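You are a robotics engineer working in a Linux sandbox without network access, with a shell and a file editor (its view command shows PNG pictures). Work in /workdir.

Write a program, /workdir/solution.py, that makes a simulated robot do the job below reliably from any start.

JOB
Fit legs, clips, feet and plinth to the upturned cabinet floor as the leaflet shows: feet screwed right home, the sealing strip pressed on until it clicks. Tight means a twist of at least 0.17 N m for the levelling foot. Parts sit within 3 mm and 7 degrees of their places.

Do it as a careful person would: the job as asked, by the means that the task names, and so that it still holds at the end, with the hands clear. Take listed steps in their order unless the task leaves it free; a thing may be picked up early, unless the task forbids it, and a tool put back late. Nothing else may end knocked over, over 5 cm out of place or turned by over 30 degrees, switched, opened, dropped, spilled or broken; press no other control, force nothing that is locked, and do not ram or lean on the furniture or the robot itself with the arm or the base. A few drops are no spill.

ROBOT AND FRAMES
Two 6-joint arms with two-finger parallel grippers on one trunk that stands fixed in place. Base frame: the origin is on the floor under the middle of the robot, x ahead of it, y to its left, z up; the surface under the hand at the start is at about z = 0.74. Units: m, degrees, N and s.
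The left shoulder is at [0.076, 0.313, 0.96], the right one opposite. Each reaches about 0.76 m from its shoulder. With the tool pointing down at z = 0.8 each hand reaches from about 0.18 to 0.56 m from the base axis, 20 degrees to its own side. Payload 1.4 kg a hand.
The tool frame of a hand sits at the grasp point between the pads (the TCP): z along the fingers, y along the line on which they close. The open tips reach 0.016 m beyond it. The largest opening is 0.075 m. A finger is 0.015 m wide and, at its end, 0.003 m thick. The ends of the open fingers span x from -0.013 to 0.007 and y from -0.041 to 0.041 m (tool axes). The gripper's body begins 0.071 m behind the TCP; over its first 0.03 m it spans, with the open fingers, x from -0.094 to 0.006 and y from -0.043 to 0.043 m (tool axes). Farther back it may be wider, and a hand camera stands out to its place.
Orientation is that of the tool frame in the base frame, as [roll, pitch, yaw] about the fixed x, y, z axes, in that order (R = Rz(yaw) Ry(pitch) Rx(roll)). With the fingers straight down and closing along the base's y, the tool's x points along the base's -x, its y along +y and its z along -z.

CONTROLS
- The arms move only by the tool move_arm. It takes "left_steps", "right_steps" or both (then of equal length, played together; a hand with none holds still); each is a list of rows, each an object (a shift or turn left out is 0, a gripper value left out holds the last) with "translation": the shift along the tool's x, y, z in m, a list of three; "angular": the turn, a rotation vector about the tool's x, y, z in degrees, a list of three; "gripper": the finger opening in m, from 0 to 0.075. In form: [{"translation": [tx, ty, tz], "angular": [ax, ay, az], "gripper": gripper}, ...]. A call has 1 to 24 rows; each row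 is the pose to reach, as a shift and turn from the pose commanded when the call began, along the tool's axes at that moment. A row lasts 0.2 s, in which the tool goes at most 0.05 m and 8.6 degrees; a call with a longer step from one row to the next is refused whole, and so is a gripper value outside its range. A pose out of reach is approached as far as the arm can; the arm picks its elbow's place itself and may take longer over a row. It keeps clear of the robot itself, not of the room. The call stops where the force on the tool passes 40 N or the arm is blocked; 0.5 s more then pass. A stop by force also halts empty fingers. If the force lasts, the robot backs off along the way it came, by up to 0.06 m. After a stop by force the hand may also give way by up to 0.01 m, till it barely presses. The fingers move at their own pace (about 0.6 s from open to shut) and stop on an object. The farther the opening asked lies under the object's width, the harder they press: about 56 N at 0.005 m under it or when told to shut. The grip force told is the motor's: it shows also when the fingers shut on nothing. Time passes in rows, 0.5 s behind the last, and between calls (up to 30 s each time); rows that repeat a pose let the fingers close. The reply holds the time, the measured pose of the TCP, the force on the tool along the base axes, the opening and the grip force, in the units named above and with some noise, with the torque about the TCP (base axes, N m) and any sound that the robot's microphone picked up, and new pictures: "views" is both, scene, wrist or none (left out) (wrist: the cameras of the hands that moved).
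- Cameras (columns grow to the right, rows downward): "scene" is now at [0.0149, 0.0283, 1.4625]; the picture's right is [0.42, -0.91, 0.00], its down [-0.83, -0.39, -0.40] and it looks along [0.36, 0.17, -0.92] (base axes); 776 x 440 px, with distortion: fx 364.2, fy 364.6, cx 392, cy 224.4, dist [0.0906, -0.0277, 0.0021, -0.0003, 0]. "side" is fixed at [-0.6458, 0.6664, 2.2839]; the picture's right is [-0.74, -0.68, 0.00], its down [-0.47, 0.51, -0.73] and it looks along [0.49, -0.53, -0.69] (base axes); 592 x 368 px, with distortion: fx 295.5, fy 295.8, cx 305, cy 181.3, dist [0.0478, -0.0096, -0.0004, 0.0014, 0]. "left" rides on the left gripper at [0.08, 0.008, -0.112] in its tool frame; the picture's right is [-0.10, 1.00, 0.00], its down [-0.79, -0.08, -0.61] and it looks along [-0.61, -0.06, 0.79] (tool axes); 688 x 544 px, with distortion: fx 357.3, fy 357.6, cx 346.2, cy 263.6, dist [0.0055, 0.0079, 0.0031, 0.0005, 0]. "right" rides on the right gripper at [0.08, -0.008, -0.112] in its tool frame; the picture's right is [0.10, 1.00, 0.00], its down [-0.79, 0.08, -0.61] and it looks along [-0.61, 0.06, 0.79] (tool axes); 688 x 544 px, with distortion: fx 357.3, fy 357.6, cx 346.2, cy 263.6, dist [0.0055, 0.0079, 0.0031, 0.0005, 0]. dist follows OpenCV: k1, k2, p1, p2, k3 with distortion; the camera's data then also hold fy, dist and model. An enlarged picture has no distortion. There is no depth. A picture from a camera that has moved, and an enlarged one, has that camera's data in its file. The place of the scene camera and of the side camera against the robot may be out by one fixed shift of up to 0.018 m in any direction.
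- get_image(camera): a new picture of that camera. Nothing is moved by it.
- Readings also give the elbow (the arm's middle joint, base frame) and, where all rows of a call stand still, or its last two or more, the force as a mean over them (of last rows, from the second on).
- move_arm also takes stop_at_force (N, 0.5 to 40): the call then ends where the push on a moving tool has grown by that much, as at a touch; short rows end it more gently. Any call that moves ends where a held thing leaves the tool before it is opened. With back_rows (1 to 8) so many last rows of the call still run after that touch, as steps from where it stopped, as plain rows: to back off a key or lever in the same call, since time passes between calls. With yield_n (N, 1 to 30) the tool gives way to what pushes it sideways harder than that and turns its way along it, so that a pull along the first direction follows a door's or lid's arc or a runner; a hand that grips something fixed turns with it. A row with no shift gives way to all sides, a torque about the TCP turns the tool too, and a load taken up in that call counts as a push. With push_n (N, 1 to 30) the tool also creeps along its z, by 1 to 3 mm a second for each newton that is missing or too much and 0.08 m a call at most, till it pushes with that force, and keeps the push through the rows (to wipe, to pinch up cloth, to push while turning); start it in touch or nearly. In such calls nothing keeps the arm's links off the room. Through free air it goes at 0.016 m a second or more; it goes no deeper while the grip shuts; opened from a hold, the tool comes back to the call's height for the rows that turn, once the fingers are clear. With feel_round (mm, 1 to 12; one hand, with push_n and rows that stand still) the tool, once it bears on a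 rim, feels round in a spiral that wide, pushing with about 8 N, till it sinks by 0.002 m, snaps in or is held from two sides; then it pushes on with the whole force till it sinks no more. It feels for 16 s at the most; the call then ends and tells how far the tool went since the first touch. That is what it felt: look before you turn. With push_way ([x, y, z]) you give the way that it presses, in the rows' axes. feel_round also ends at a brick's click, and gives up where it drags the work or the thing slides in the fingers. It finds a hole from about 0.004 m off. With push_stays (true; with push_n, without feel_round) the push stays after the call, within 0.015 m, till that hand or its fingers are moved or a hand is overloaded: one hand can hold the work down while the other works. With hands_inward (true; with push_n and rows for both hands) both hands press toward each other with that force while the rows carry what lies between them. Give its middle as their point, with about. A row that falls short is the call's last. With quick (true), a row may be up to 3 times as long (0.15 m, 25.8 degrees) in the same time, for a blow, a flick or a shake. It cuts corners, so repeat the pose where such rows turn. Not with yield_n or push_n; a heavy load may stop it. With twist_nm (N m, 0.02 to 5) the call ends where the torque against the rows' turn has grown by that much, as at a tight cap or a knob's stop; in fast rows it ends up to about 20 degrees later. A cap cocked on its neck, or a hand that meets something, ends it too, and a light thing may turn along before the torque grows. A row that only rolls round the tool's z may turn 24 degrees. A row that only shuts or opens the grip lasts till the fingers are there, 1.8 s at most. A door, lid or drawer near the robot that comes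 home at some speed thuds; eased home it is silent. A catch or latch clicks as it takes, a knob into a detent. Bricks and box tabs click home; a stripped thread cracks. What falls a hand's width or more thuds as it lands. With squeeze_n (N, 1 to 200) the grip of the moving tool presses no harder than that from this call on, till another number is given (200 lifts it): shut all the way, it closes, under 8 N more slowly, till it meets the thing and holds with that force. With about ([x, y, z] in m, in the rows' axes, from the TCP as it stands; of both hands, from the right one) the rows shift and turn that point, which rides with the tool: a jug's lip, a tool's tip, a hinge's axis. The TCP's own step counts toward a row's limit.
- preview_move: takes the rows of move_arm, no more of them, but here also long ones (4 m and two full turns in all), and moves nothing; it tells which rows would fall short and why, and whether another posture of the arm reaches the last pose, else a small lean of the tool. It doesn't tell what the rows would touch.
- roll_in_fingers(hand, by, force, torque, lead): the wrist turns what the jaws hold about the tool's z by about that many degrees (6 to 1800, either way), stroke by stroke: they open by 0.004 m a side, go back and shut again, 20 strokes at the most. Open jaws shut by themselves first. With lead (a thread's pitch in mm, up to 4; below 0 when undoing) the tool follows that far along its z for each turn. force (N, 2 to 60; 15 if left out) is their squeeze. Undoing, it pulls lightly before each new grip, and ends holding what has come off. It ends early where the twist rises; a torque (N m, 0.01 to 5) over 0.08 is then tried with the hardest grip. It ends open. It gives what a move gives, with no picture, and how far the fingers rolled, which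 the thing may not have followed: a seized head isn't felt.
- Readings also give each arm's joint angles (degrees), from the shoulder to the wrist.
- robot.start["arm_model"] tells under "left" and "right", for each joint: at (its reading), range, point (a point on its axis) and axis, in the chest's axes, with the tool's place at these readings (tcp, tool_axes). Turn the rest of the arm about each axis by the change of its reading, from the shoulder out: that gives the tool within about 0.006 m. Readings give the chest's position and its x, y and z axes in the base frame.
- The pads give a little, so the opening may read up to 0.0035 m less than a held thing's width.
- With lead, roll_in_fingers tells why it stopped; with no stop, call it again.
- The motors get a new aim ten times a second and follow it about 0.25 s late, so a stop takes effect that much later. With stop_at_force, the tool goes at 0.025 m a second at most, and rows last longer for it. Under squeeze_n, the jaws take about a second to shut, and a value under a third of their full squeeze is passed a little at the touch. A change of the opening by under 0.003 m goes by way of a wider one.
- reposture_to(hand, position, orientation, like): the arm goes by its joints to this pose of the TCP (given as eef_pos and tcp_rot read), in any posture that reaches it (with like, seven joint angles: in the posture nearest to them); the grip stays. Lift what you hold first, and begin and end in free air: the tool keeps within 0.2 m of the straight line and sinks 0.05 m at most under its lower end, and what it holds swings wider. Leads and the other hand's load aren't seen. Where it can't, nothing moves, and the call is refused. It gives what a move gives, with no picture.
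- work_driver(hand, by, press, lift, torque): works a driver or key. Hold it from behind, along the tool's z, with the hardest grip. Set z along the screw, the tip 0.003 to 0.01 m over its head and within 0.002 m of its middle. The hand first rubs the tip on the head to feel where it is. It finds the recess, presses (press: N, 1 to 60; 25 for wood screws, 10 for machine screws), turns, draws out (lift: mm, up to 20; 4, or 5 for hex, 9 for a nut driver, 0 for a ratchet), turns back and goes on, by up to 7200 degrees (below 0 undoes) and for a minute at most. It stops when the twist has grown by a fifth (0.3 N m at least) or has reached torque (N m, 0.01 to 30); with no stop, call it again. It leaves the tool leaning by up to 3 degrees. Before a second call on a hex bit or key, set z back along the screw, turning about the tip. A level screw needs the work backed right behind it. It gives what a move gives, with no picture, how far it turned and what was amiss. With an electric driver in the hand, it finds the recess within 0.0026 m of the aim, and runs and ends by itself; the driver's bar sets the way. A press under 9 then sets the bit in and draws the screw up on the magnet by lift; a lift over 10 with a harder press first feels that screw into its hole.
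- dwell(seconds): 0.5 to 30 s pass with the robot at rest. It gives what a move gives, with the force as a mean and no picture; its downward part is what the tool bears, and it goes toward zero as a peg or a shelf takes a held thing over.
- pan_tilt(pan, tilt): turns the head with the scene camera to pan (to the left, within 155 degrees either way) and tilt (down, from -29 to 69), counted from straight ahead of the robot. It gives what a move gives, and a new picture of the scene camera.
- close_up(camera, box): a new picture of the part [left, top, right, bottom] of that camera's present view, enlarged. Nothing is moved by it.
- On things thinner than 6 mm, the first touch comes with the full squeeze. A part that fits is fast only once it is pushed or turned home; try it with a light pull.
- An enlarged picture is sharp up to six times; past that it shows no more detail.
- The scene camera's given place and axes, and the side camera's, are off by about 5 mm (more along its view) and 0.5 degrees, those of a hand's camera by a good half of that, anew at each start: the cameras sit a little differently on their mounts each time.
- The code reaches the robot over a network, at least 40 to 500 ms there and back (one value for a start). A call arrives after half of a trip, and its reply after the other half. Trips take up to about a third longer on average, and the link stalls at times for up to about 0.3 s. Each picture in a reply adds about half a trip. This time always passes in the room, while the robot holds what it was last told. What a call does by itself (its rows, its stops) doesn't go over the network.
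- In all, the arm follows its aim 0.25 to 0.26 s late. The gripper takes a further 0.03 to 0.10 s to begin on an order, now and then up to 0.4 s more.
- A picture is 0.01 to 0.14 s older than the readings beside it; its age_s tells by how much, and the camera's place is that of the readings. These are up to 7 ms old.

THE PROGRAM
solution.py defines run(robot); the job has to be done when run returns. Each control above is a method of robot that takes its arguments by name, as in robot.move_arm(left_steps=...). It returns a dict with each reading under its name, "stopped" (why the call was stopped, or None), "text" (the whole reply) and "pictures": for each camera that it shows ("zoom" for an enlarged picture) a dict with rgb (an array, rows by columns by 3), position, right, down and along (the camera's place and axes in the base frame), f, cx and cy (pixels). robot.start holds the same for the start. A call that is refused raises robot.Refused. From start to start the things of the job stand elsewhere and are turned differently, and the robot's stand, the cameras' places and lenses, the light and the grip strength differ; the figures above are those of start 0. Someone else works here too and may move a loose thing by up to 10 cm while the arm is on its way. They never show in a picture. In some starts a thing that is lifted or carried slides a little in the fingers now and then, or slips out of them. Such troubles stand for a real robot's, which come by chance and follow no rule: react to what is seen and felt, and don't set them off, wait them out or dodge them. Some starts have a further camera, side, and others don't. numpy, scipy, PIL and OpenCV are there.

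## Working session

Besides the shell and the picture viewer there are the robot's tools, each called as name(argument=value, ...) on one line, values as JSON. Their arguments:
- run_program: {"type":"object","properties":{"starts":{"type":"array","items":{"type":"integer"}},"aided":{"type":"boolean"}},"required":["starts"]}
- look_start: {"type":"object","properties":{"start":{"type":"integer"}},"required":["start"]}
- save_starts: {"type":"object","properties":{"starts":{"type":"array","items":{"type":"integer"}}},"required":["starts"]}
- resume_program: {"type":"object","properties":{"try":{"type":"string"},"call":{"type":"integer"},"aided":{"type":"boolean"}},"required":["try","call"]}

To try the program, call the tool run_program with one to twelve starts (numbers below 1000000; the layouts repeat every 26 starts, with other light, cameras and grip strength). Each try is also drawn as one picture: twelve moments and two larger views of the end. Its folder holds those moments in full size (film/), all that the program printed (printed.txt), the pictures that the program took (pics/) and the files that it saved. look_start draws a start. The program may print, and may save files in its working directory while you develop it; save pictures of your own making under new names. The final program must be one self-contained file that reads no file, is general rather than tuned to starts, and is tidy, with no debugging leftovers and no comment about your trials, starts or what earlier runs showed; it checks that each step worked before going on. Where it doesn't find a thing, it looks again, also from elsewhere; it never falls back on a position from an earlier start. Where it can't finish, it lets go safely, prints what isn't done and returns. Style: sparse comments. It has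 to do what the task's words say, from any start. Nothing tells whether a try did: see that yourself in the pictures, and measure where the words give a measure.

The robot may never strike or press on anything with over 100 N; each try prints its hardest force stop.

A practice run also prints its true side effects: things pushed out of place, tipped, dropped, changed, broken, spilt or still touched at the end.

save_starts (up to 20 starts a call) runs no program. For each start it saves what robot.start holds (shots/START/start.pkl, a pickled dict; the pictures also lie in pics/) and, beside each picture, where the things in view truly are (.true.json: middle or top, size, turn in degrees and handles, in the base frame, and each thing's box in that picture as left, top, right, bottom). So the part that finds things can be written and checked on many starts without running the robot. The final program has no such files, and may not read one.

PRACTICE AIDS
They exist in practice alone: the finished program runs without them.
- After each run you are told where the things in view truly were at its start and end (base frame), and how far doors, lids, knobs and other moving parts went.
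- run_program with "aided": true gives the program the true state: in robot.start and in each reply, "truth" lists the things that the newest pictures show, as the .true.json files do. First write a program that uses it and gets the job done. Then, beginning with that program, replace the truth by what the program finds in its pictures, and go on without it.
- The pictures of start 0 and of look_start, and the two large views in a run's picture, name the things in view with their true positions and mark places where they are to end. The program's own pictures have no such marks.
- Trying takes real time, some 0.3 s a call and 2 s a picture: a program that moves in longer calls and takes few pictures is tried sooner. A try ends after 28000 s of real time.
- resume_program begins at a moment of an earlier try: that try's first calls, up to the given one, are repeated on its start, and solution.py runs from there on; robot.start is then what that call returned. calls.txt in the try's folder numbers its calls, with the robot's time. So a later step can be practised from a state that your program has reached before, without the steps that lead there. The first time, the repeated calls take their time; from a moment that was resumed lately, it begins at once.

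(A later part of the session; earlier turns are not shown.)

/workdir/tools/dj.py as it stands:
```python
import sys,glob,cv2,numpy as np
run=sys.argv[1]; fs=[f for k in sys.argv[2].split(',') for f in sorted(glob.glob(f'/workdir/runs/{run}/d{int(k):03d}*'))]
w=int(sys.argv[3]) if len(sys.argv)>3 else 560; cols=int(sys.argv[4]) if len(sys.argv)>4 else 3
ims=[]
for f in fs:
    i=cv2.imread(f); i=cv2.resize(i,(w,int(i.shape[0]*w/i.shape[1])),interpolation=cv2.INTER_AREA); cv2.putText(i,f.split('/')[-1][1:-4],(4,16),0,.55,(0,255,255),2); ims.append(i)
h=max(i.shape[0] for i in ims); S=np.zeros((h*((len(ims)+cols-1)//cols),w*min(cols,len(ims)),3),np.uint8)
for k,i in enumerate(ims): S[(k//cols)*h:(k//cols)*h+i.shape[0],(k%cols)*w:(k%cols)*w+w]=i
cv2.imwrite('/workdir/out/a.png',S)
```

View /workdir/out/a.png

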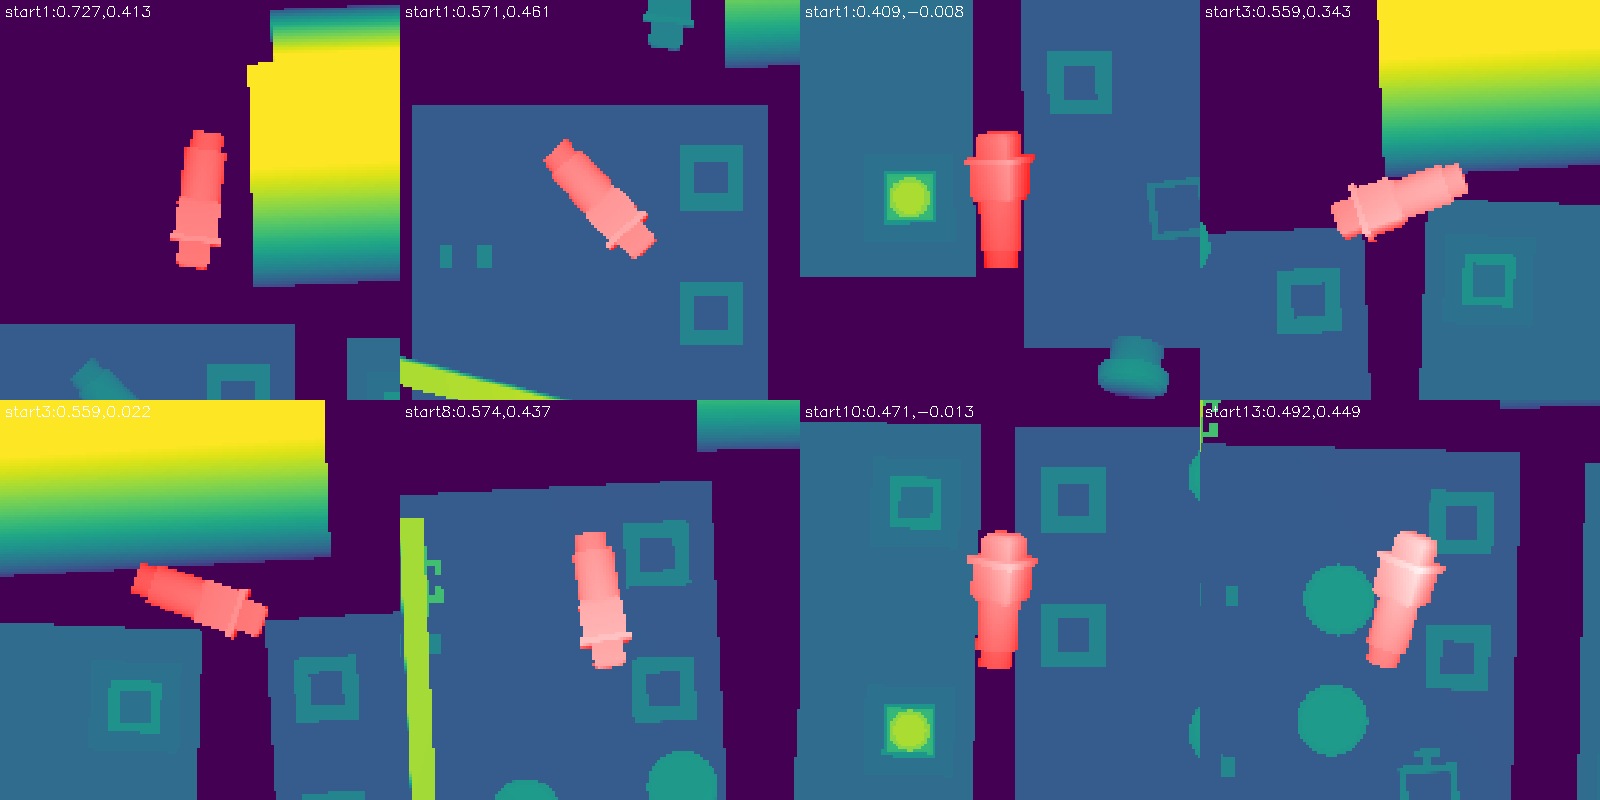

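```bash
cd /workdir && cat > tools/lg.sh <<'EOF'
#!/bin/bash
# lg.sh RUN from to [exclude-regex]
grep -v "${4:-travel\|look \|^\[[0-9 ]*\]     \|^Trouble}" /workdir/runs/$1/out.txt | awk -F'[][ ]' -v a=$2 -v b=$3 '$2>=a && $2<=b' | sed 's/ sd \[.*//; s/  */ /g; s/\[ /[/g' | cut -c1-${W:-170}
EOF
chmod +x tools/lg.sh; tools/lg.sh 019_start4 19 34 "^\[[0-9 ]*\]     \|^Trouble"; ls runs/019_start4/*.jpg | xargs -n1 basename | tr '\n' ' '; python3 tools/dj.py 019_start4 1,2,3,4,5,6
```

```text
[19 54] REPORT cpu 26 extent [0.16 -0.46 0.98 0.78] missing {}
[19 54] FETCH leg [0.34 -0.11 0.8 ] left cost 5.5 truth: d [1. 1. 2.] tilt 0/0
[19 54] travel left [0.36 -0.07 0.83] 1 cut 0.0
[20 78] look left sup 0.97 78 floor 1.00 33 cam [-0.9 -0.03 0.11 2.8 0.8 3.01] floor [0. 0.02 -0.32]
[20 78] examine leg q 1.63 ev 0.65 moved [-0.25 -0.01 1.28] 1 deg truth: d [1. 1. 0.] tilt 0/1
[20 78] plan left cost 5.5 grasp [-0.18 0.18 66.97] tilt in part 15 world 16 gap 67 106
[20 78] travel left [0.34 -0.11 0.87] 2 cut 0.0
[21 84] look left sup 0.95 64 floor 0.94 17 cam [0.18 0.14 -0.03 1.18 0.59 -0.96] floor [-0.02 0.12 0.06]
[21 84] examine leg q 1.54 ev 0.55 moved [0.33 -0.31 -0.86] 0 deg truth: d [0. 1. 1.] tilt 0/1
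[21 84] plan left cost 2.6 grasp [-0.18 0.18 66.97] tilt in part 15 world 16 gap 3 0
[24 90] at [-0.08 -0.13 -0.26 0.07 -0.54 -0.02] [0.2 0.8 1. ]
[25 91] shut 25.8 of 27.8 59.2 [-0.2 -0.1 3.8]
[26 93] look left sup 1.00 45 floor 1.00 15 cam [0.11 0.03 0.05 0.02 -0.54 0.41] floor [-0.03 0.04 0.05]
[26 93] refit leg 0.27 66 score -34 [10.11 12.04 -4.42 -17.74 16.64 1.97]
[26 93] refit leg 0.31 83 score -37 [-1.51 -2.26 1.26 -5.83 7.77 -12.2 ]
[26 93] refit leg 0.16 55 score -28 [-3.19 0.33 16.28 -0.51 -4.39 -0.75]
[26 93] refit leg 0.18 65 score -45 [6.69 -1.24 -12.92 4.74 9.46 0.21]
[26 93] refit leg 0.33 69 score -29 [-1.66 1.86 2.69 0.79 1.36 1.72]
[26 93] refit leg 0.38 72 score -10 [-1.2 0.3 14.68 -1.16 -0.8 -0.93]
[26 93] TROUBLE the leg is not seen in the hand <- advance:1991 fetch:2019 take:2038 lift:2052 check_load:1751
[33 96] overview ['0.48 42', '0.80 81', '0.67 58'] [0.42 0.16 0.74] -89.59443024417284
[33 96] overview ['0.25 4', '0.79 82', '0.70 56'] [0.57 0.01 0.74] -80.81125155856705
[33 96] overview ['0.25 4', '0.79 81', '0.70 56'] [0.57 0.01 0.74] -80.90515781138473
[33 96] TROUBLE the cabinet floor was not found <- take_stock:1975 survey:1663 overview:1641
d001_c20_examine.jpg d002_c21_examine.jpg d003_c26_refit.jpg d004_c26_refit.jpg d005_c26_refit.jpg d006_c26_refit.jpg d007_c26_refit.jpg d008_c26_refit.jpg 
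```

View /workdir/out/a.png

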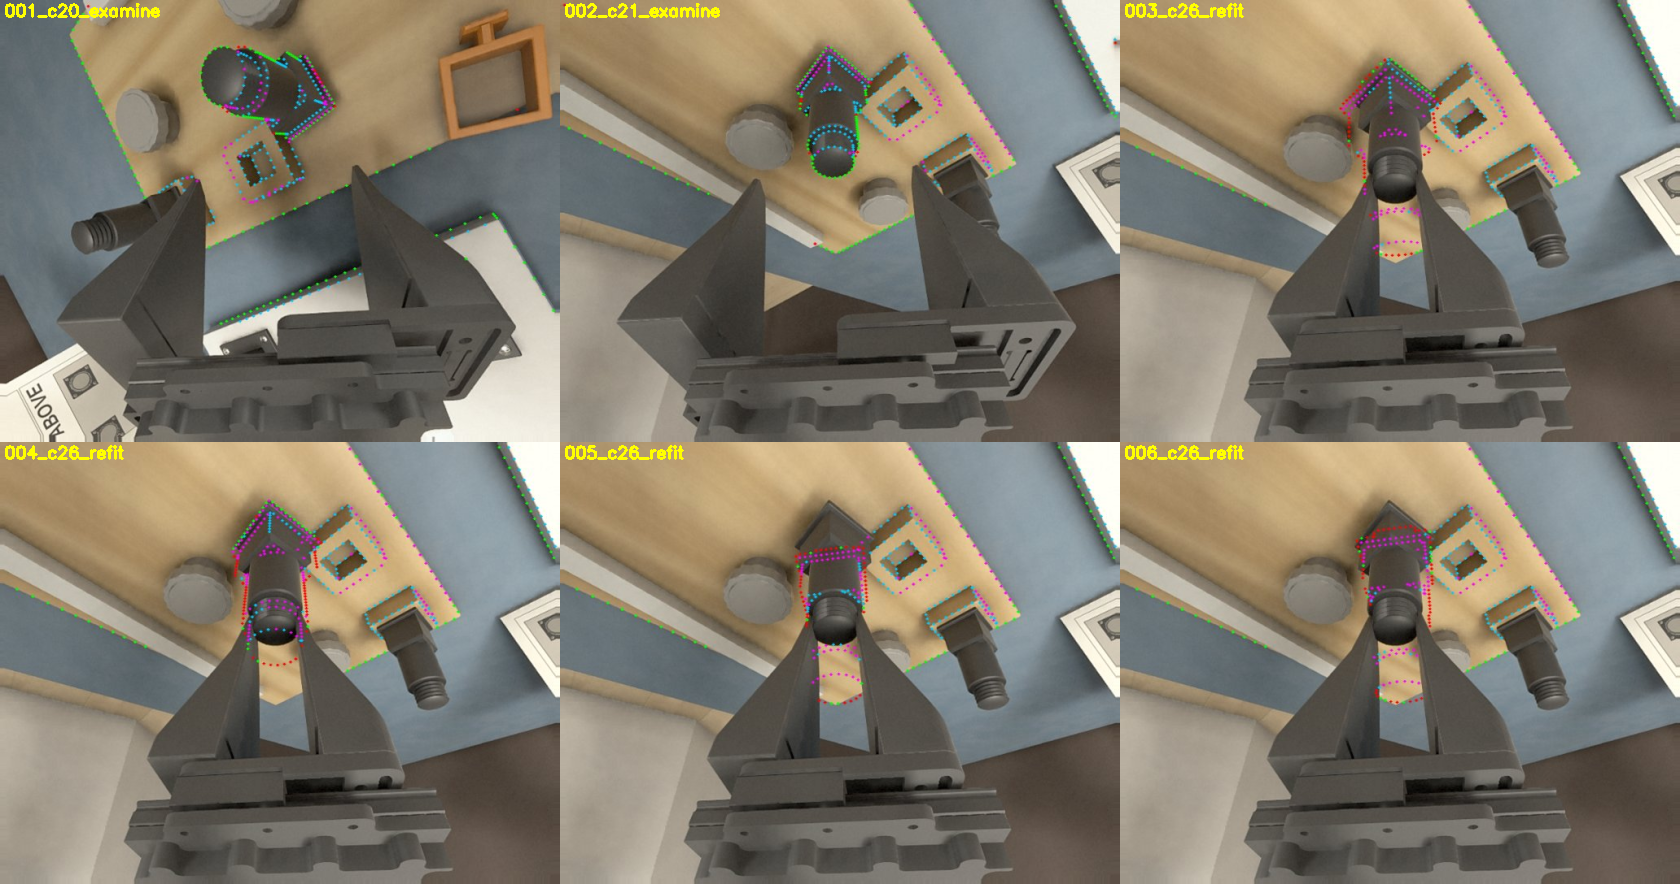

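```bash
cd /workdir && wc src/*.py && cat src/job.py
```

```text
   296   1828  14958 src/arm.py
   268   1867  14959 src/find.py
   114    327   2645 src/geo.py
   553   3226  29141 src/job.py
   125    577   4159 src/parts.py
   216   1711  12591 src/plan.py
   171    976   7887 src/shape.py
   281   1877  15331 src/vision.py
   319   1901  17669 src/world.py
  2343  14290 119340 total


# ---------------------------------------------------------------- choosing what to do

STANDS = {LEG: [I3, ry(94)], CLIP: [I3], FOOT: [I3], PLINTH: [I3], STRIP: [I3, rx(90), rx(-90)]}
MEETINGS = np.array([(0.36, -0.05, 1.0), (0.36, 0.08, 1.0), (0.43, 0.0, 1.02), (0.4, 0.05, 0.95)])


def fewest(costs, count):
    order = np.argsort(costs)[:count]
    return order[np.isfinite(costs[order])]


class Planner:
    """Weighs the ways to take a part up and bring it to a slot: straight, by setting it down, or from hand to hand."""

    def __init__(self, world):
        self.world, self.grasps, self.shunned = world, all_grasps(), []

    def costs(self, arm, poses, widths, terrain, rise=0.05):
        """The costs of any array of tool poses; those like a pose that gave trouble are dearer."""
        flat = poses.reshape(-1, 4, 4)
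        costs = pose_costs(arm, flat, np.broadcast_to(widths, poses.shape[:-2]).ravel(), terrain, rise)
        costs += 8 * np.maximum((root(arm.hand)[1] - flat[:, 1, 3]) * -SIDE[arm.hand], 0)
        for T in (T for other, T in self.shunned if other is arm):
            apart = np.linalg.norm((flat - T)[:, :3] / [0.5, 0.5, 0.5, 0.04], axis=(1, 2))
            costs += 6 * np.exp(-apart ** 2)
        return costs.reshape(poses.shape[:-2])

    def fitting(self, arm, slot, poses, widths, terrain):
        return self.costs(arm, slot.pose @ poses, widths, terrain, max(slot.stages[0] + 15, 50) * MM)

    def finishes(self, slots, terrain):
        """For each arm and grasp, the cost of fitting a part that is held so."""
        grasps = self.grasps[slots[0].shape]
        return {arm: grasps.costs + np.min([self.fitting(arm, slot, grasps.poses, grasps.widths, terrain)[grasps.alike]
                                            for slot in slots], (0, 1)) for arm in self.world.arms.values()}

    def rests(self, shape, terrain, finishes):
        """Poses in which a part can be set down on a free, flat spot, and what it costs to go on from there."""
        count, grasps = 3000, self.grasps[shape]
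        poses = np.array([pose(rz(DICE.uniform(0, 360)) @ STANDS[shape][i % len(STANDS[shape])]) for i in range(count)])
        poses[:, :2, 3] = np.array([0.2, self.world.floor.pose[1, 3] - 0.45]) + DICE.random((count, 2)) * [0.42, 0.9]
        spots = carried(poses, surface(shape))
        top = terrain.height(spots, 6).max(1)
        poses[:, 2, 3] = top - spots[..., 2].min(1)
        on_table = (spots[..., :2] > self.world.extent[0] + 0.03).all((1, 2))
        poses = poses[on_table & (top - terrain.height(spots).min(1) < MM) & (top < TABLE_Z + 0.02)][:250]
        onward = np.full(len(poses), 60.0)
        for arm, finish in finishes.items():
            some = fewest(finish + DICE.random(len(finish)) * 3, 70)
            again = self.costs(arm, poses[:, None] @ grasps.poses[some], grasps.widths[some], terrain)
            onward = np.minimum(onward, (again + finish[some]).min(1, initial=np.inf))
        return poses, onward + 4

    def meeting(self, shape, giver, grasp, width, terrain, finishes):
        """The cost of handing a part over, its pose for that, and the grasp of the hand that takes it."""
        taker, grasps = self.world.other(giver), self.grasps[shape]
        finish = np.minimum(finishes[taker], finishes[giver] + 20)
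        hand = Solids([Frame(grasp, None, HAND)] + [Frame(grasp @ at(0, side * (width + more) / 2 / MM), None, finger.shape)
                                                   for side, finger in zip((-1, 1), giver.fingers) for more in (0, 0.02)])
        some = fewest(finish, 500)
        points = carried(grasps.poses[some], hand_points(grasps.widths[some], grasps.widths[some] + 0.02))
        clear = np.min([hand.distance((points - back * grasps.poses[some, None, :3, 2]).reshape(-1, 3), 0.04)
                        .reshape(points.shape[:2]).min(1) for back in (0, 0.03)], 0)
        costs = np.where(clear > 0.004, finish[some] + 0.05 / np.maximum(clear, MM), np.inf)
        best = fewest(costs + DICE.random(len(costs)), 50)
        some, costs = some[best], costs[best]
        poses = np.tile(np.eye(4), (2500, 1, 1))
        poses[:, :3, :3] = Rotation.random(len(poses), random_state=DICE).as_matrix()
        poses[:, :3, 3] = DICE.choice(MEETINGS, len(poses)) - poses[:, :3, :3] @ shape.middle

        def strain(arm, tools):
            room = np.minimum(arm.roughly(tools)[1], arm.roughly(tools @ at(z=-60))[1])
            return np.where(room > 6, 25 / np.maximum(room, 6), np.inf)

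        given = strain(giver, poses @ grasp)
        poses, given = poses[fewest(given, 600)], given[fewest(given, 600)]
        costs = given[:, None] + strain(taker, poses[:, None] @ grasps.poses[some]) + costs
        for i, j in zip(*np.unravel_index(fewest(costs.ravel(), 400), costs.shape)):
            tools = poses[i] @ np.array([grasp, grasps.poses[some[j]]])
            spots = [*carried(tools, hand_points(OPEN, OPEN)), apply(poses[i], surface(shape))]
            wrists = carried(tools, -TOOL[None])
            if terrain.room(np.concatenate(spots), 0.024) > 0 and np.linalg.norm(wrists[0] - wrists[1]) > 0.16:
                return costs[i, j] + 6, poses[i], some[j]
        return np.inf, None, None

    def pick(self, part, slots, near=None, straight=False):
        """The cost, the arm and the grasp of the best way to take a part up."""
        grasps, terrain = self.grasps[part.shape], self.world.terrain(part)
        finishes, tools = self.finishes(slots, terrain), part.pose @ grasps.poses
        takes = {arm: self.costs(arm, tools, grasps.widths, terrain) for arm in finishes}
        if near is not None:
            takes[near] += np.linalg.norm(tools[:, :3, :3] - near.pose[:3, :3], axis=(1, 2)).clip(0, 0.7) * 4 - 3
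        options = [((takes[arm] + finishes[arm]).min(), arm, (takes[arm] + finishes[arm]).argmin()) for arm in takes]
        if min(option[0] for option in options) > 18 and not straight:
            rests, onward = self.rests(part.shape, terrain, finishes)
            for arm, take in takes.items():
                take = take + grasps.costs
                some = fewest(take + 2 * DICE.random(len(take)), 40)
                puts = self.costs(arm, rests[:, None] @ grasps.poses[some], grasps.widths[some], terrain)
                options += [(take[i] + cost, arm, i) for i, cost in zip(some, (puts + onward[:, None]).min(0, initial=np.inf))]
                options += [(take[i] + self.meeting(part.shape, arm, grasps.poses[i], grasps.widths[i], terrain, finishes)[0],
                             arm, i) for i in some[:16:2]]
        return min(options, key=lambda option: option[0])

    def scoop(self, part):
        """For a plinth that lies on its brackets: the arm, its pose with one fingertip under an edge, and the grasp."""
        terrain, options = self.world.terrain(part), []
        for arm, edge, x, dip, flip in itertools.product(self.world.arms.values(), (0, 100), range(-60, 61, 15),
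                                                         range(24, 47, 4), (0, 180)):
            way = unit((50 - edge) * part.pose[:3, 2] * [1, 1, 0])
            R = np.stack([np.cross(UP, way), UP, way], 1) @ rx(dip)
            tip = np.append(apply(part.pose, np.array([x, 0, edge]) * MM)[:2], TABLE_Z + 0.0045) + 0.012 * way
            T = pose(R, tip) @ at(0, OPEN / 2 / MM, -14.7) @ pose(rz(flip))
            spots = np.concatenate([apply(shifted(T, -back * way), hand_points(OPEN, OPEN)[PROBE[:, 2] < 0]) for back in (0, 0.02)])
            room = min(arm.roughly(T)[1], arm.roughly(shifted(T, 0.05 * UP - 0.02 * way))[1])
            if room > 3 and terrain.room(spots, 0.002) > 0:
                grasps = [at(x, -8, abs(edge - 8)) @ pose(ry(1.8 * edge) @ rz(turn)) for turn in (0, 180)]
                grasp = min(grasps, key=lambda grasp: gap(part.pose @ grasp, T)[1])
                options.append((dip / 6 + abs(x) / 25 + 12 / room - 100 * terrain.room(spots, 0.002), arm, T, way, grasp))
        if not options:
            raise Trouble('no finger fits under the plinth')
        return min(options, key=lambda option: option[0])[1:]

    def strokes(self, foot):
        """The arm that can turn a foot farthest in one stroke, and the grasps along that stroke."""
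        terrain, options = self.world.terrain(foot), []
        for arm, tilt in itertools.product(self.world.arms.values(), range(-60, 61, 10)):
            grasps = np.array([at(z=24) @ pose(rz(-turn) @ ry(180 - tilt)) @ at(z=-3) for turn in range(0, 360, 6)])
            tools = pose(None, foot.pose[:3, 3]) @ grasps
            good = np.tile((self.costs(arm, tools, 0.055, terrain, 0.04) < 11) & (arm.roughly(tools)[1] > 7), 2)
            for first in range(len(grasps)):
                count = np.append(good[first:first + 40], False).argmin()
                options.append((count * (1 - abs(tilt) / 200), arm, np.roll(grasps, -first, 0)[:count]))
        _, arm, grasps = max(options, key=lambda option: option[0])
        if len(grasps) < 6:
            raise Trouble('no hand can turn the foot')
        return arm, grasps


# ---------------------------------------------------------------- the job

THREAD, PITCH = 9.0, 3.0
STAGES = {LEG: (21, 9, -3), CLIP: (78, 66, 53, 16, -3), FOOT: (10, -3), PLINTH: (33, 20, -4), STRIP: (16, 3.5)}
PECKS = np.array([(0, 0, 0), (0, 1, 0), (0, -1, 0), (1, 0, 1), (-1, 0, -1), (0, 0.4, -1), (0, -0.4, 1)])
PECK_SIZE = {LEG: (3, 3, 3), CLIP: (2, 2, 4), FOOT: (3, 3, 0), PLINTH: (2, 1.3, 0.6), STRIP: (0, 1.2, 0.5)}


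class Slot:
    """A part's place on the floor. It is lowered there through the stages (mm); a foot or strip is then made fast."""

    def __init__(self, world, shape, seat):
        self.world, self.shape, self.seat, self.stages = world, shape, seat, STAGES[shape]
        self.fill(None)

    def fill(self, part):
        self.part, self.turned, self.done = part, 0.0, part is not None and self.shape not in (FOOT, STRIP)
        if part is not None:
            part.put(self.pose, self.world.floor)

    @property
    def pose(self):
        return self.world.floor.pose @ self.seat @ at(z=THREAD * (self.shape is FOOT))

    def holds(self, part):
        offset = apply(inv(self.pose), part.middle) / MM - part.shape.middle / MM
        low, high = {FOOT: (-THREAD - 3, 3), STRIP: (-3, 9)}.get(self.shape, (-3, 3))
        return (np.linalg.norm(offset[:2]) < 3 and low < offset[2] < high
                and turn_between(self.shape, part.pose, self.pose) < 7 + 3 * (self.shape is FOOT))


class Job:
    def __init__(self, robot):
        self.world = World(robot)
        self.planner = Planner(self.world)
        self.slots, self.attempt = [], None
        for shape, seats in ((LEG, [at(x, y, LEG_SEAT) for x, y in SOCKETS]),
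                             (CLIP, [at(x, y, LEG_SEAT + CLIP_SEAT) for x, y in SOCKETS[:2]]),
                             (FOOT, [at(x, y, LEG_SEAT + FOOT_SEAT) for x, y in SOCKETS]),
                             (PLINTH, [PLINTH_SEAT]), (STRIP, [PLINTH_SEAT @ STRIP_SEAT])):
            self.slots += [Slot(self.world, shape, seat) for seat in seats]

    def take_stock(self):
        self.world.survey()
        for slot in self.slots:
            if slot.part not in self.world.parts:
                slot.fill(next((part for part in self.world.loose(slot.shape) if slot.holds(part)), None))

    def advance(self):
        """Does the next step in the leaflet's order."""
        shape = next(slot.shape for slot in self.slots if not slot.done)
        slots = [slot for slot in self.slots if slot.shape is shape and not slot.done]
        laden = [arm for arm in self.world.arms.values() if arm.load is not None]
        started = [slot for slot in slots if slot.part is not None]
        if laden:
            self.deliver(laden[0], slots)
        elif started:
            (self.screw if shape is FOOT else self.click)(started[0])
        else:
            self.fetch(slots)

    def fetch(self, slots):
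        world, planner, shape = self.world, self.planner, slots[0].shape
        if not world.loose(shape):
            raise Trouble(f'no {NAME[shape]} is to be seen')
        for straight in (True, False):
            (cost, arm, _), part = min(((planner.pick(part, slots, straight=straight), part) for part in world.loose(shape)),
                                       key=lambda plan: plan[0][0])
            if cost < 18:
                break
        LOG('FETCH', NAME[shape], part.middle, arm.hand, 'cost %.1f' % cost, TRUTH(part))  #D
        if not np.isfinite(cost):
            arm = min(world.arms.values(), key=lambda arm: np.linalg.norm(part.middle - root(arm.hand)))
        studies = world.visit(arm, part)
        if shape is PLINTH and part.pose[2, 1] < -0.8:
            return self.scoop(part, studies)
        near = None
        for _ in range(5):
            cost, arm, index = planner.pick(part, slots, near)
            if not np.isfinite(cost):
                raise Trouble(f'no way to take up the {NAME[shape]}')
            grasp, width = planner.grasps[shape].poses[index], planner.grasps[shape].widths[index]
            above = shifted(part.pose @ grasp, 0.05 * way_out(part.pose @ grasp))
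            distance, turn = gap(arm.pose, above)
            LOG('plan', arm.hand, 'cost %.1f' % cost, 'grasp', grasp[:3, 3] * 1e3, 'tilt in part %.0f world %.0f' % (angle(grasp[:3, 2], -UP), angle(above[:3, 2], -UP)), 'gap %.0f %.0f' % (distance * 1e3, turn))  #D
            self.attempt = arm, part.pose @ grasp
            if near is arm and distance < 0.025 and turn < 25:
                return self.take(arm, part, grasp, width)
            world.park(world.other(arm))
            world.travel(arm, above, OPEN, views='wrist')
            world.examine(arm, part, studies)
            near = arm
        raise Trouble(f'the {NAME[shape]} does not hold still')

    def take(self, arm, part, grasp, width):
        T = part.pose @ grasp
        above, close = (shifted(T, rise * way_out(T)) for rise in (0.05, 0.025))
        arm.line(above, grip=width + PLAY_ROOM, rest=0)
        arm.exit = [above]
        arm.line(close)
        arm.correct(close, np.zeros(3))
        arm.line(T, 0.007)
        LOG('at', tw(T, arm.pose), arm.force)  #D
        if np.linalg.norm(arm.pose[:3, 3] - T[:3, 3]) > 0.006:
            raise Trouble(f'the fingers did not get round the {NAME[part.shape]}')
        self.shut(arm, part, grasp, width)
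        self.lift(arm)

    def shut(self, arm, part, grasp, width):
        arm.grip(0.0)
        LOG('shut %.1f of %.1f' % (arm.width * 1e3, width * 1e3), arm.grip_force, arm.force)  #D
        if not -0.005 < arm.width - width < 0.003:
            raise Trouble(f'the fingers did not shut on the {NAME[part.shape]} as they should')
        arm.hold(part, grasp)

    def lift(self, arm):
        spots = apply(arm.load.pose, surface(arm.load.shape))
        buried = (self.world.terrain().height(spots, 2) - spots[:, 2]).max()
        arm.exit = [shifted(arm.pose, np.clip(buried + 0.015, 0.045, 0.1) * UP)]
        arm.withdraw(views='wrist')
        self.world.check_load(arm)

    def scoop(self, part, studies):
        world = self.world
        for _ in range(2):
            arm, T, way, grasp = self.planner.scoop(part)
            above = shifted(T, 0.05 * UP - 0.02 * way)
            if gap(arm.pose, above)[0] > 0.015:
                world.park(world.other(arm))
                world.travel(arm, above, OPEN, views='wrist')
                world.examine(arm, part, studies)
        arm, T, way, grasp = self.planner.scoop(part)
        before = shifted(T, -0.02 * way)
        arm.exit = [shifted(before, 0.05 * UP), shifted(before, 0.004 * UP)]
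        arm.line(arm.exit[1])
        arm.settle(arm.exit[1])
        arm.line(before, 0.003)
        arm.line(T, 0.004)
        LOG('under', tw(T, arm.pose), arm.force)  #D
        arm.grip(0.0)
        LOG('shut %.1f' % (arm.width * 1e3), arm.grip_force, arm.force)  #D
        if not 0.012 < arm.width < 0.026:
            raise Trouble('the fingers did not shut on the plinth as they should')
        arm.hold(part, grasp)
        arm.exit = [shifted(T, 0.07 * UP)]
        arm.withdraw(views='wrist')
        world.check_load(arm)

    def deliver(self, arm, slots):
        world, planner, part = self.world, self.planner, arm.load
        terrain, shape = world.terrain(), part.shape
        world.park(world.other(arm))
        slots = [slot for slot in slots if slot.shape is shape and slot.part is None]
        same, options = np.array(SAME[shape]), []
        for slot in slots:
            costs = planner.fitting(arm, slot, same @ arm.grasp, arm.width + 0.002, terrain)
            options.append((costs.min(), self.insert, slot, same[costs.argmin()]))
        if min([option[0] for option in options], default=np.inf) > 16:
            finishes = planner.finishes(slots, terrain) if slots else {}
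            rests, onward = planner.rests(shape, terrain, finishes)
            costs = planner.costs(arm, rests @ arm.grasp, arm.width + 0.002, terrain) + onward
            if len(rests):
                options.append((costs.min(), self.set_down, rests[costs.argmin()]))
            if slots:
                cost, *meeting = planner.meeting(shape, arm, arm.grasp, arm.width, terrain, finishes)
                options.append((cost, self.hand_over, *meeting))
        cost, action, *how = min(options, key=lambda option: option[0], default=(np.inf, None))
        LOG('DELIVER', NAME[shape], arm.hand, [(o[1].__name__, round(float(o[0]), 1)) for o in options])  #D
        if not np.isfinite(cost):
            raise Trouble(f'no place for the {NAME[shape]}')
        action(arm, *how)

    def release(self, arm):
        """Lets the part go where it is, and lifts the hand."""
        part, arm.load, T = arm.load, None, arm.pose
        part.put(part.pose)
        arm.exit, arm.trim = [shifted(T, 0.055 * way_out(T))], np.zeros(6)
        arm.follow([T])
        arm.grip(arm.width + PLAY_ROOM + 0.003)
        arm.withdraw(views='wrist')

    def set_down(self, arm, rest):
        part = arm.load
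        self.attempt = arm, rest @ arm.grasp
        self.world.travel(arm, shifted(rest, 0.035 * UP) @ inv(part.local), views='wrist')
        self.world.check_load(arm)
        arm.exit = [arm.pose]
        arm.line(shifted(rest, 0.008 * UP) @ inv(part.local))
        arm.line(shifted(rest, -0.002 * UP) @ inv(part.local), 0.003)
        self.release(arm)

    def hand_over(self, giver, meeting, index):
        world, part, taker = self.world, giver.load, self.world.other(giver)
        grasp, width = (values[index] for values in (self.planner.grasps[part.shape].poses, self.planner.grasps[part.shape].widths))
        world.travel(giver, meeting @ inv(part.local), views='wrist')
        world.check_load(giver, part.shape is PLINTH)
        if turn_between(part.shape, part.pose, meeting) > 25:
            return
        world.travel(taker, part.pose @ grasp @ at(z=-55), OPEN, views='wrist')
        taker.exit, view, held = [taker.pose], world.look(taker), part.local
        part.expect(round_middle(part, 1.5, 4))
        share, _ = world.refit([view], part, 2 * part.spread)
        T, part.local = part.pose @ grasp, held
        if share < 0.45:
            raise Trouble(f'the {taker.hand} hand does not see the {NAME[part.shape]}')
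        taker.line(T @ at(z=-25), grip=width + 0.02)
        taker.correct(T @ at(z=-25), np.zeros(3))
        taker.line(T, 0.007)
        LOG('reach', tw(T, taker.pose), taker.force)  #D
        self.shut(taker, part, grasp, width)
        giver.load, giver.exit, taker.exit = None, [giver.pose @ at(z=-60)], []
        giver.grip(giver.width + 0.02)
        giver.withdraw()
        world.park(giver)
        world.check_load(taker)

    def insert(self, arm, slot, same):
        world, part, (entry, *stages) = self.world, arm.load, slot.stages
        self.attempt = arm, slot.pose @ same @ arm.grasp
        aside, miss = -12 * (part.shape is PLINTH), np.zeros(3)

        def tool(rise, x=0.0, y=0.0, turn=0.0):
            return slot.pose @ at(x, y, rise) @ pose(rz(turn)) @ same @ inv(part.local)

        def point():
            return apply(part.local @ inv(same), np.zeros(3))

        def sinks(rise, offset):
            arm.line(tool(rise, *offset), 0.003)
            LOG('  stage', rise, offset, tw(slot.pose, part.pose @ inv(same)), 'F', arm.force, 'M', arm.moment, HEARD(arm))  #D
            return apply(inv(slot.pose) @ arm.pose, point())[2] / MM < max(rise + 4.5, 3 if part.shape is FOOT else 5)

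        hovers = [tool(entry + 15, 0, 2 * aside)]
        if part.shape is LEG:
            around = np.array([tool(entry + 15, 55 * math.cos(t), 55 * math.sin(t)) for t in np.arange(8) * math.pi / 4])
            hovers += list(around[self.planner.costs(arm, around, arm.width, world.terrain(), 0.02) < 12])
        world.travel(arm, max(hovers, key=lambda T: world.clearness(arm, part, T)), views='wrist')
        world.check_load(arm, part.shape is PLINTH)
        if turn_between(part.shape, part.pose, slot.pose) > 12 or gap(part.pose @ inv(same), slot.pose)[1] > 20:
            return
        arm.exit = [tool(entry + 15, 0, 2 * aside), tool(entry + 2, 0, aside), tool(entry + 2)]
        arm.line(tool(entry + 8, 0, 2 * aside), rest=0)
        arm.follow([blend(*arm.exit[1:], share / 3) for share in range(4)], views='wrist')
        if part.shape is LEG:
            world.look(arm)
        else:
            world.check_load(arm)
        arm.line(tool(entry), 0.005)
        arm.settle(tool(entry), point())
        LOG('  entry', tw(slot.pose, part.pose @ inv(same)), 'F', arm.force)  #D
        for rise in stages:
            for peck in PECKS * PECK_SIZE[part.shape]:
                if peck.any():
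                    arm.line(tool(rise + 13, *(miss + peck)), 0.004)
                    arm.settle(tool(rise + 13, *(miss + peck)), point())
                if sinks(rise, miss + peck):
                    miss = miss + peck
                    break
            else:
                raise Trouble(f'the {NAME[part.shape]} does not go in')
        self.release(arm)
        views = world.views_of(arm, part)
        part.put(slot.pose @ same)
        part.expect(spreads(1.5, (0.8, 0.8, 5)) if part.shape is not LEG else spreads(1, (0.5, 0.5, 1.5)))
        share, _ = world.refit(views, part, spreads(2, (2, 2, 6)))
        if share < 0.45 or not slot.holds(part):
            raise Trouble(f'the {NAME[part.shape]} is not in its place')
        slot.fill(part)
        LOG('FITTED', NAME[part.shape], TRUTH(part))  #D

    def screw(self, slot):
        """Turns a foot in strokes until it is home, and tries it once more."""
        world, foot, firm = self.world, slot.part, False
        arm, grasps = self.planner.strokes(foot)
        LOG('SCREW', arm.hand, len(grasps) * 6, 'tilt %.0f' % angle(grasps[0][:3, 2], -UP))  #D

        def tool(index, sink=0.0):
            return pose(None, foot.pose[:3, 3] - sink * MM * UP) @ grasps[index]

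        self.attempt = arm, tool(0)
        world.park(world.other(arm))
        world.travel(arm, shifted(tool(0), 0.035 * UP), 0.066, views='wrist')
        world.look(arm)
        for _ in range(45):
            arm.exit = [shifted(tool(0), 0.04 * UP)]
            arm.line(tool(0), 0.008, views='wrist')
            world.look(arm)
            arm.settle(tool(0), within=MM)
            arm.grip(0.0)
            if not 0.043 < arm.width < 0.052:
                raise Trouble('the fingers did not shut on the foot as they should')
            start, slow = arm.pose, slot.turned > 360 * (THREAD - 1.2) / PITCH
            count = len(grasps) if slow else min(len(grasps), int(360 * (THREAD - 1.2) / PITCH - slot.turned) // 6 + 4)
            path = [tool(i, 1.2 + PITCH * i / 60) for i in range(count)]
            try:
                arm.follow(path, pace=0.3 if slow else 1, twist_nm=0.22)
                stopped = False
            except Stopped:
                stopped = True
            turn = (20 - heading((arm.pose @ inv(start))[:3, 0])) % 360 - 20
            slot.turned += turn
            LOG('  stroke %.0f total %.0f' % (turn, slot.turned), 'w %.1f' % (arm.width * 1e3), 'F', arm.force, 'M', arm.moment, arm.reply['stopped'], HEARD(arm))  #D
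            foot.local = slot.seat @ at(z=max(THREAD - PITCH * slot.turned / 360, 0))
            arm.exit = [shifted(arm.pose, 0.04 * UP)]
            arm.grip(0.066)
            if arm.adrift:
                arm.anchor()
            if stopped and firm and turn < 20:
                break
            if slot.turned > 1900:
                slot.turned = 0.0
                raise Trouble('the foot does not go down its thread')
            firm = stopped
            world.floor.spread = world.floor.spread + level(*((3, 5) if stopped else (0.3, 0.7)))
            arm.follow([tool(i) for i in range(min(int(turn / 6), count - 1), -1, -1)], rest=0)
        arm.withdraw(views='wrist')
        world.floor.spread = world.floor.spread + level(3, 5)
        view, foot.local = world.look(arm), slot.seat
        foot.expect(spreads(1, (0.5, 0.5, 4)))
        share, _ = world.refit([view], foot, spreads(1, (1, 1, 4)))
        if share < 0.45 or not firm or foot.local[2, 3] - slot.seat[2, 3] > 0.0025:
            raise Trouble('the foot is not right home')
        foot.local, slot.done = slot.seat, True
        LOG('TIGHT', TRUTH(foot))  #D

    def click(self, slot):
        """Presses the strip on with shut fingers."""
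        world, strip = self.world, slot.part
        terrain = world.terrain()
        for x in (0, -90, 90):
            tools = np.array([slot.pose @ at(x, 0, 14) @ pose(rz(turn) @ ry(180 - tilt)) @ at(z=-14.7)
                              for turn in range(0, 360, 15) for tilt in (0, -15, 15, -30, 30)])
            costs = {arm: self.planner.costs(arm, pose(None, 0.012 * UP) @ tools, 0.0, terrain) + 20 * (1 + tools[:, 2, 2])
                     for arm in world.arms.values()}
            arm = min(costs, key=lambda arm: costs[arm].min())
            T = tools[costs[arm].argmin()]
            self.attempt, arm.heard = (arm, T), ''
            world.park(world.other(arm))
            world.travel(arm, shifted(T, 0.03 * UP), 0.0, views='wrist')
            world.look(arm)
            arm.exit = [shifted(T, 0.03 * UP)]
            arm.line(shifted(T, 0.012 * UP))
            arm.settle(shifted(T, 0.012 * UP), (0, 0, 0.0147))
            arm.line(T, 0.003)
            for force in (10, 20, 28, 34):
                arm.press(T, -force * UP, (0, 0, 0.0147))
                LOG('  press', x, force, tw(T, arm.pose), 'F', arm.force, HEARD(arm))  #D
            arm.line(T)
            arm.withdraw()
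        slot.done = True

    def recover(self):
        """Brings the hands back into free air after a trouble."""
        self.planner.shunned += [self.attempt] * (self.attempt is not None)
        self.attempt = None
        for arm in self.world.arms.values():
            part, arm.load = arm.load, None
            arm.grip(0.0 if part else arm.width + (PLAY_ROOM + 0.003) * (arm.grip_force > 3))
            if part and arm.width > 0.006:
                arm.load = part
            elif part:
                self.world.parts.remove(part)
            if arm.adrift and not arm.exit:
                arm.exit = [shifted(arm.pose, 0.02 * UP)]
            arm.withdraw()

    def stand_back(self):
        """Sets down whatever a hand still holds, and takes the hands away."""
        for arm in 3 * list(self.world.arms.values()):
            try:
                if arm.load is not None or arm.exit or arm.adrift:
                    self.recover()
                if arm.load is not None:
                    self.deliver(arm, [])
                self.world.park(arm)
            except (Trouble, self.world.robot.Refused) as trouble:
                print('Trouble:', trouble)

    def run(self):
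        for arm in self.world.arms.values():
            if arm.adrift:
                arm.anchor()
        troubles, unsure, shaken = 0, self.world.floor is None, False
        for _ in range(150):
            try:
                if shaken:
                    self.recover()
                    shaken = False
                if unsure or all(slot.done for slot in self.slots):
                    self.take_stock()
                    unsure = False
                if all(slot.done for slot in self.slots):
                    break
                CHECKPOINT(self)  #D
                self.attempt = None
                self.advance()
            except (Trouble, self.world.robot.Refused) as trouble:
                print('Trouble:', trouble)
                ONTROUBLE(self)  #D
                troubles, unsure, shaken = troubles + 1, True, True
                if troubles > PATIENCE:
                    break
        self.stand_back()
        left = [NAME[slot.shape] for slot in self.slots if not slot.done]
        print('Not done: ' + ', '.join(left) if left else 'All parts are fitted.')


PATIENCE = 25


def run(robot):
    Job(robot).run()
```

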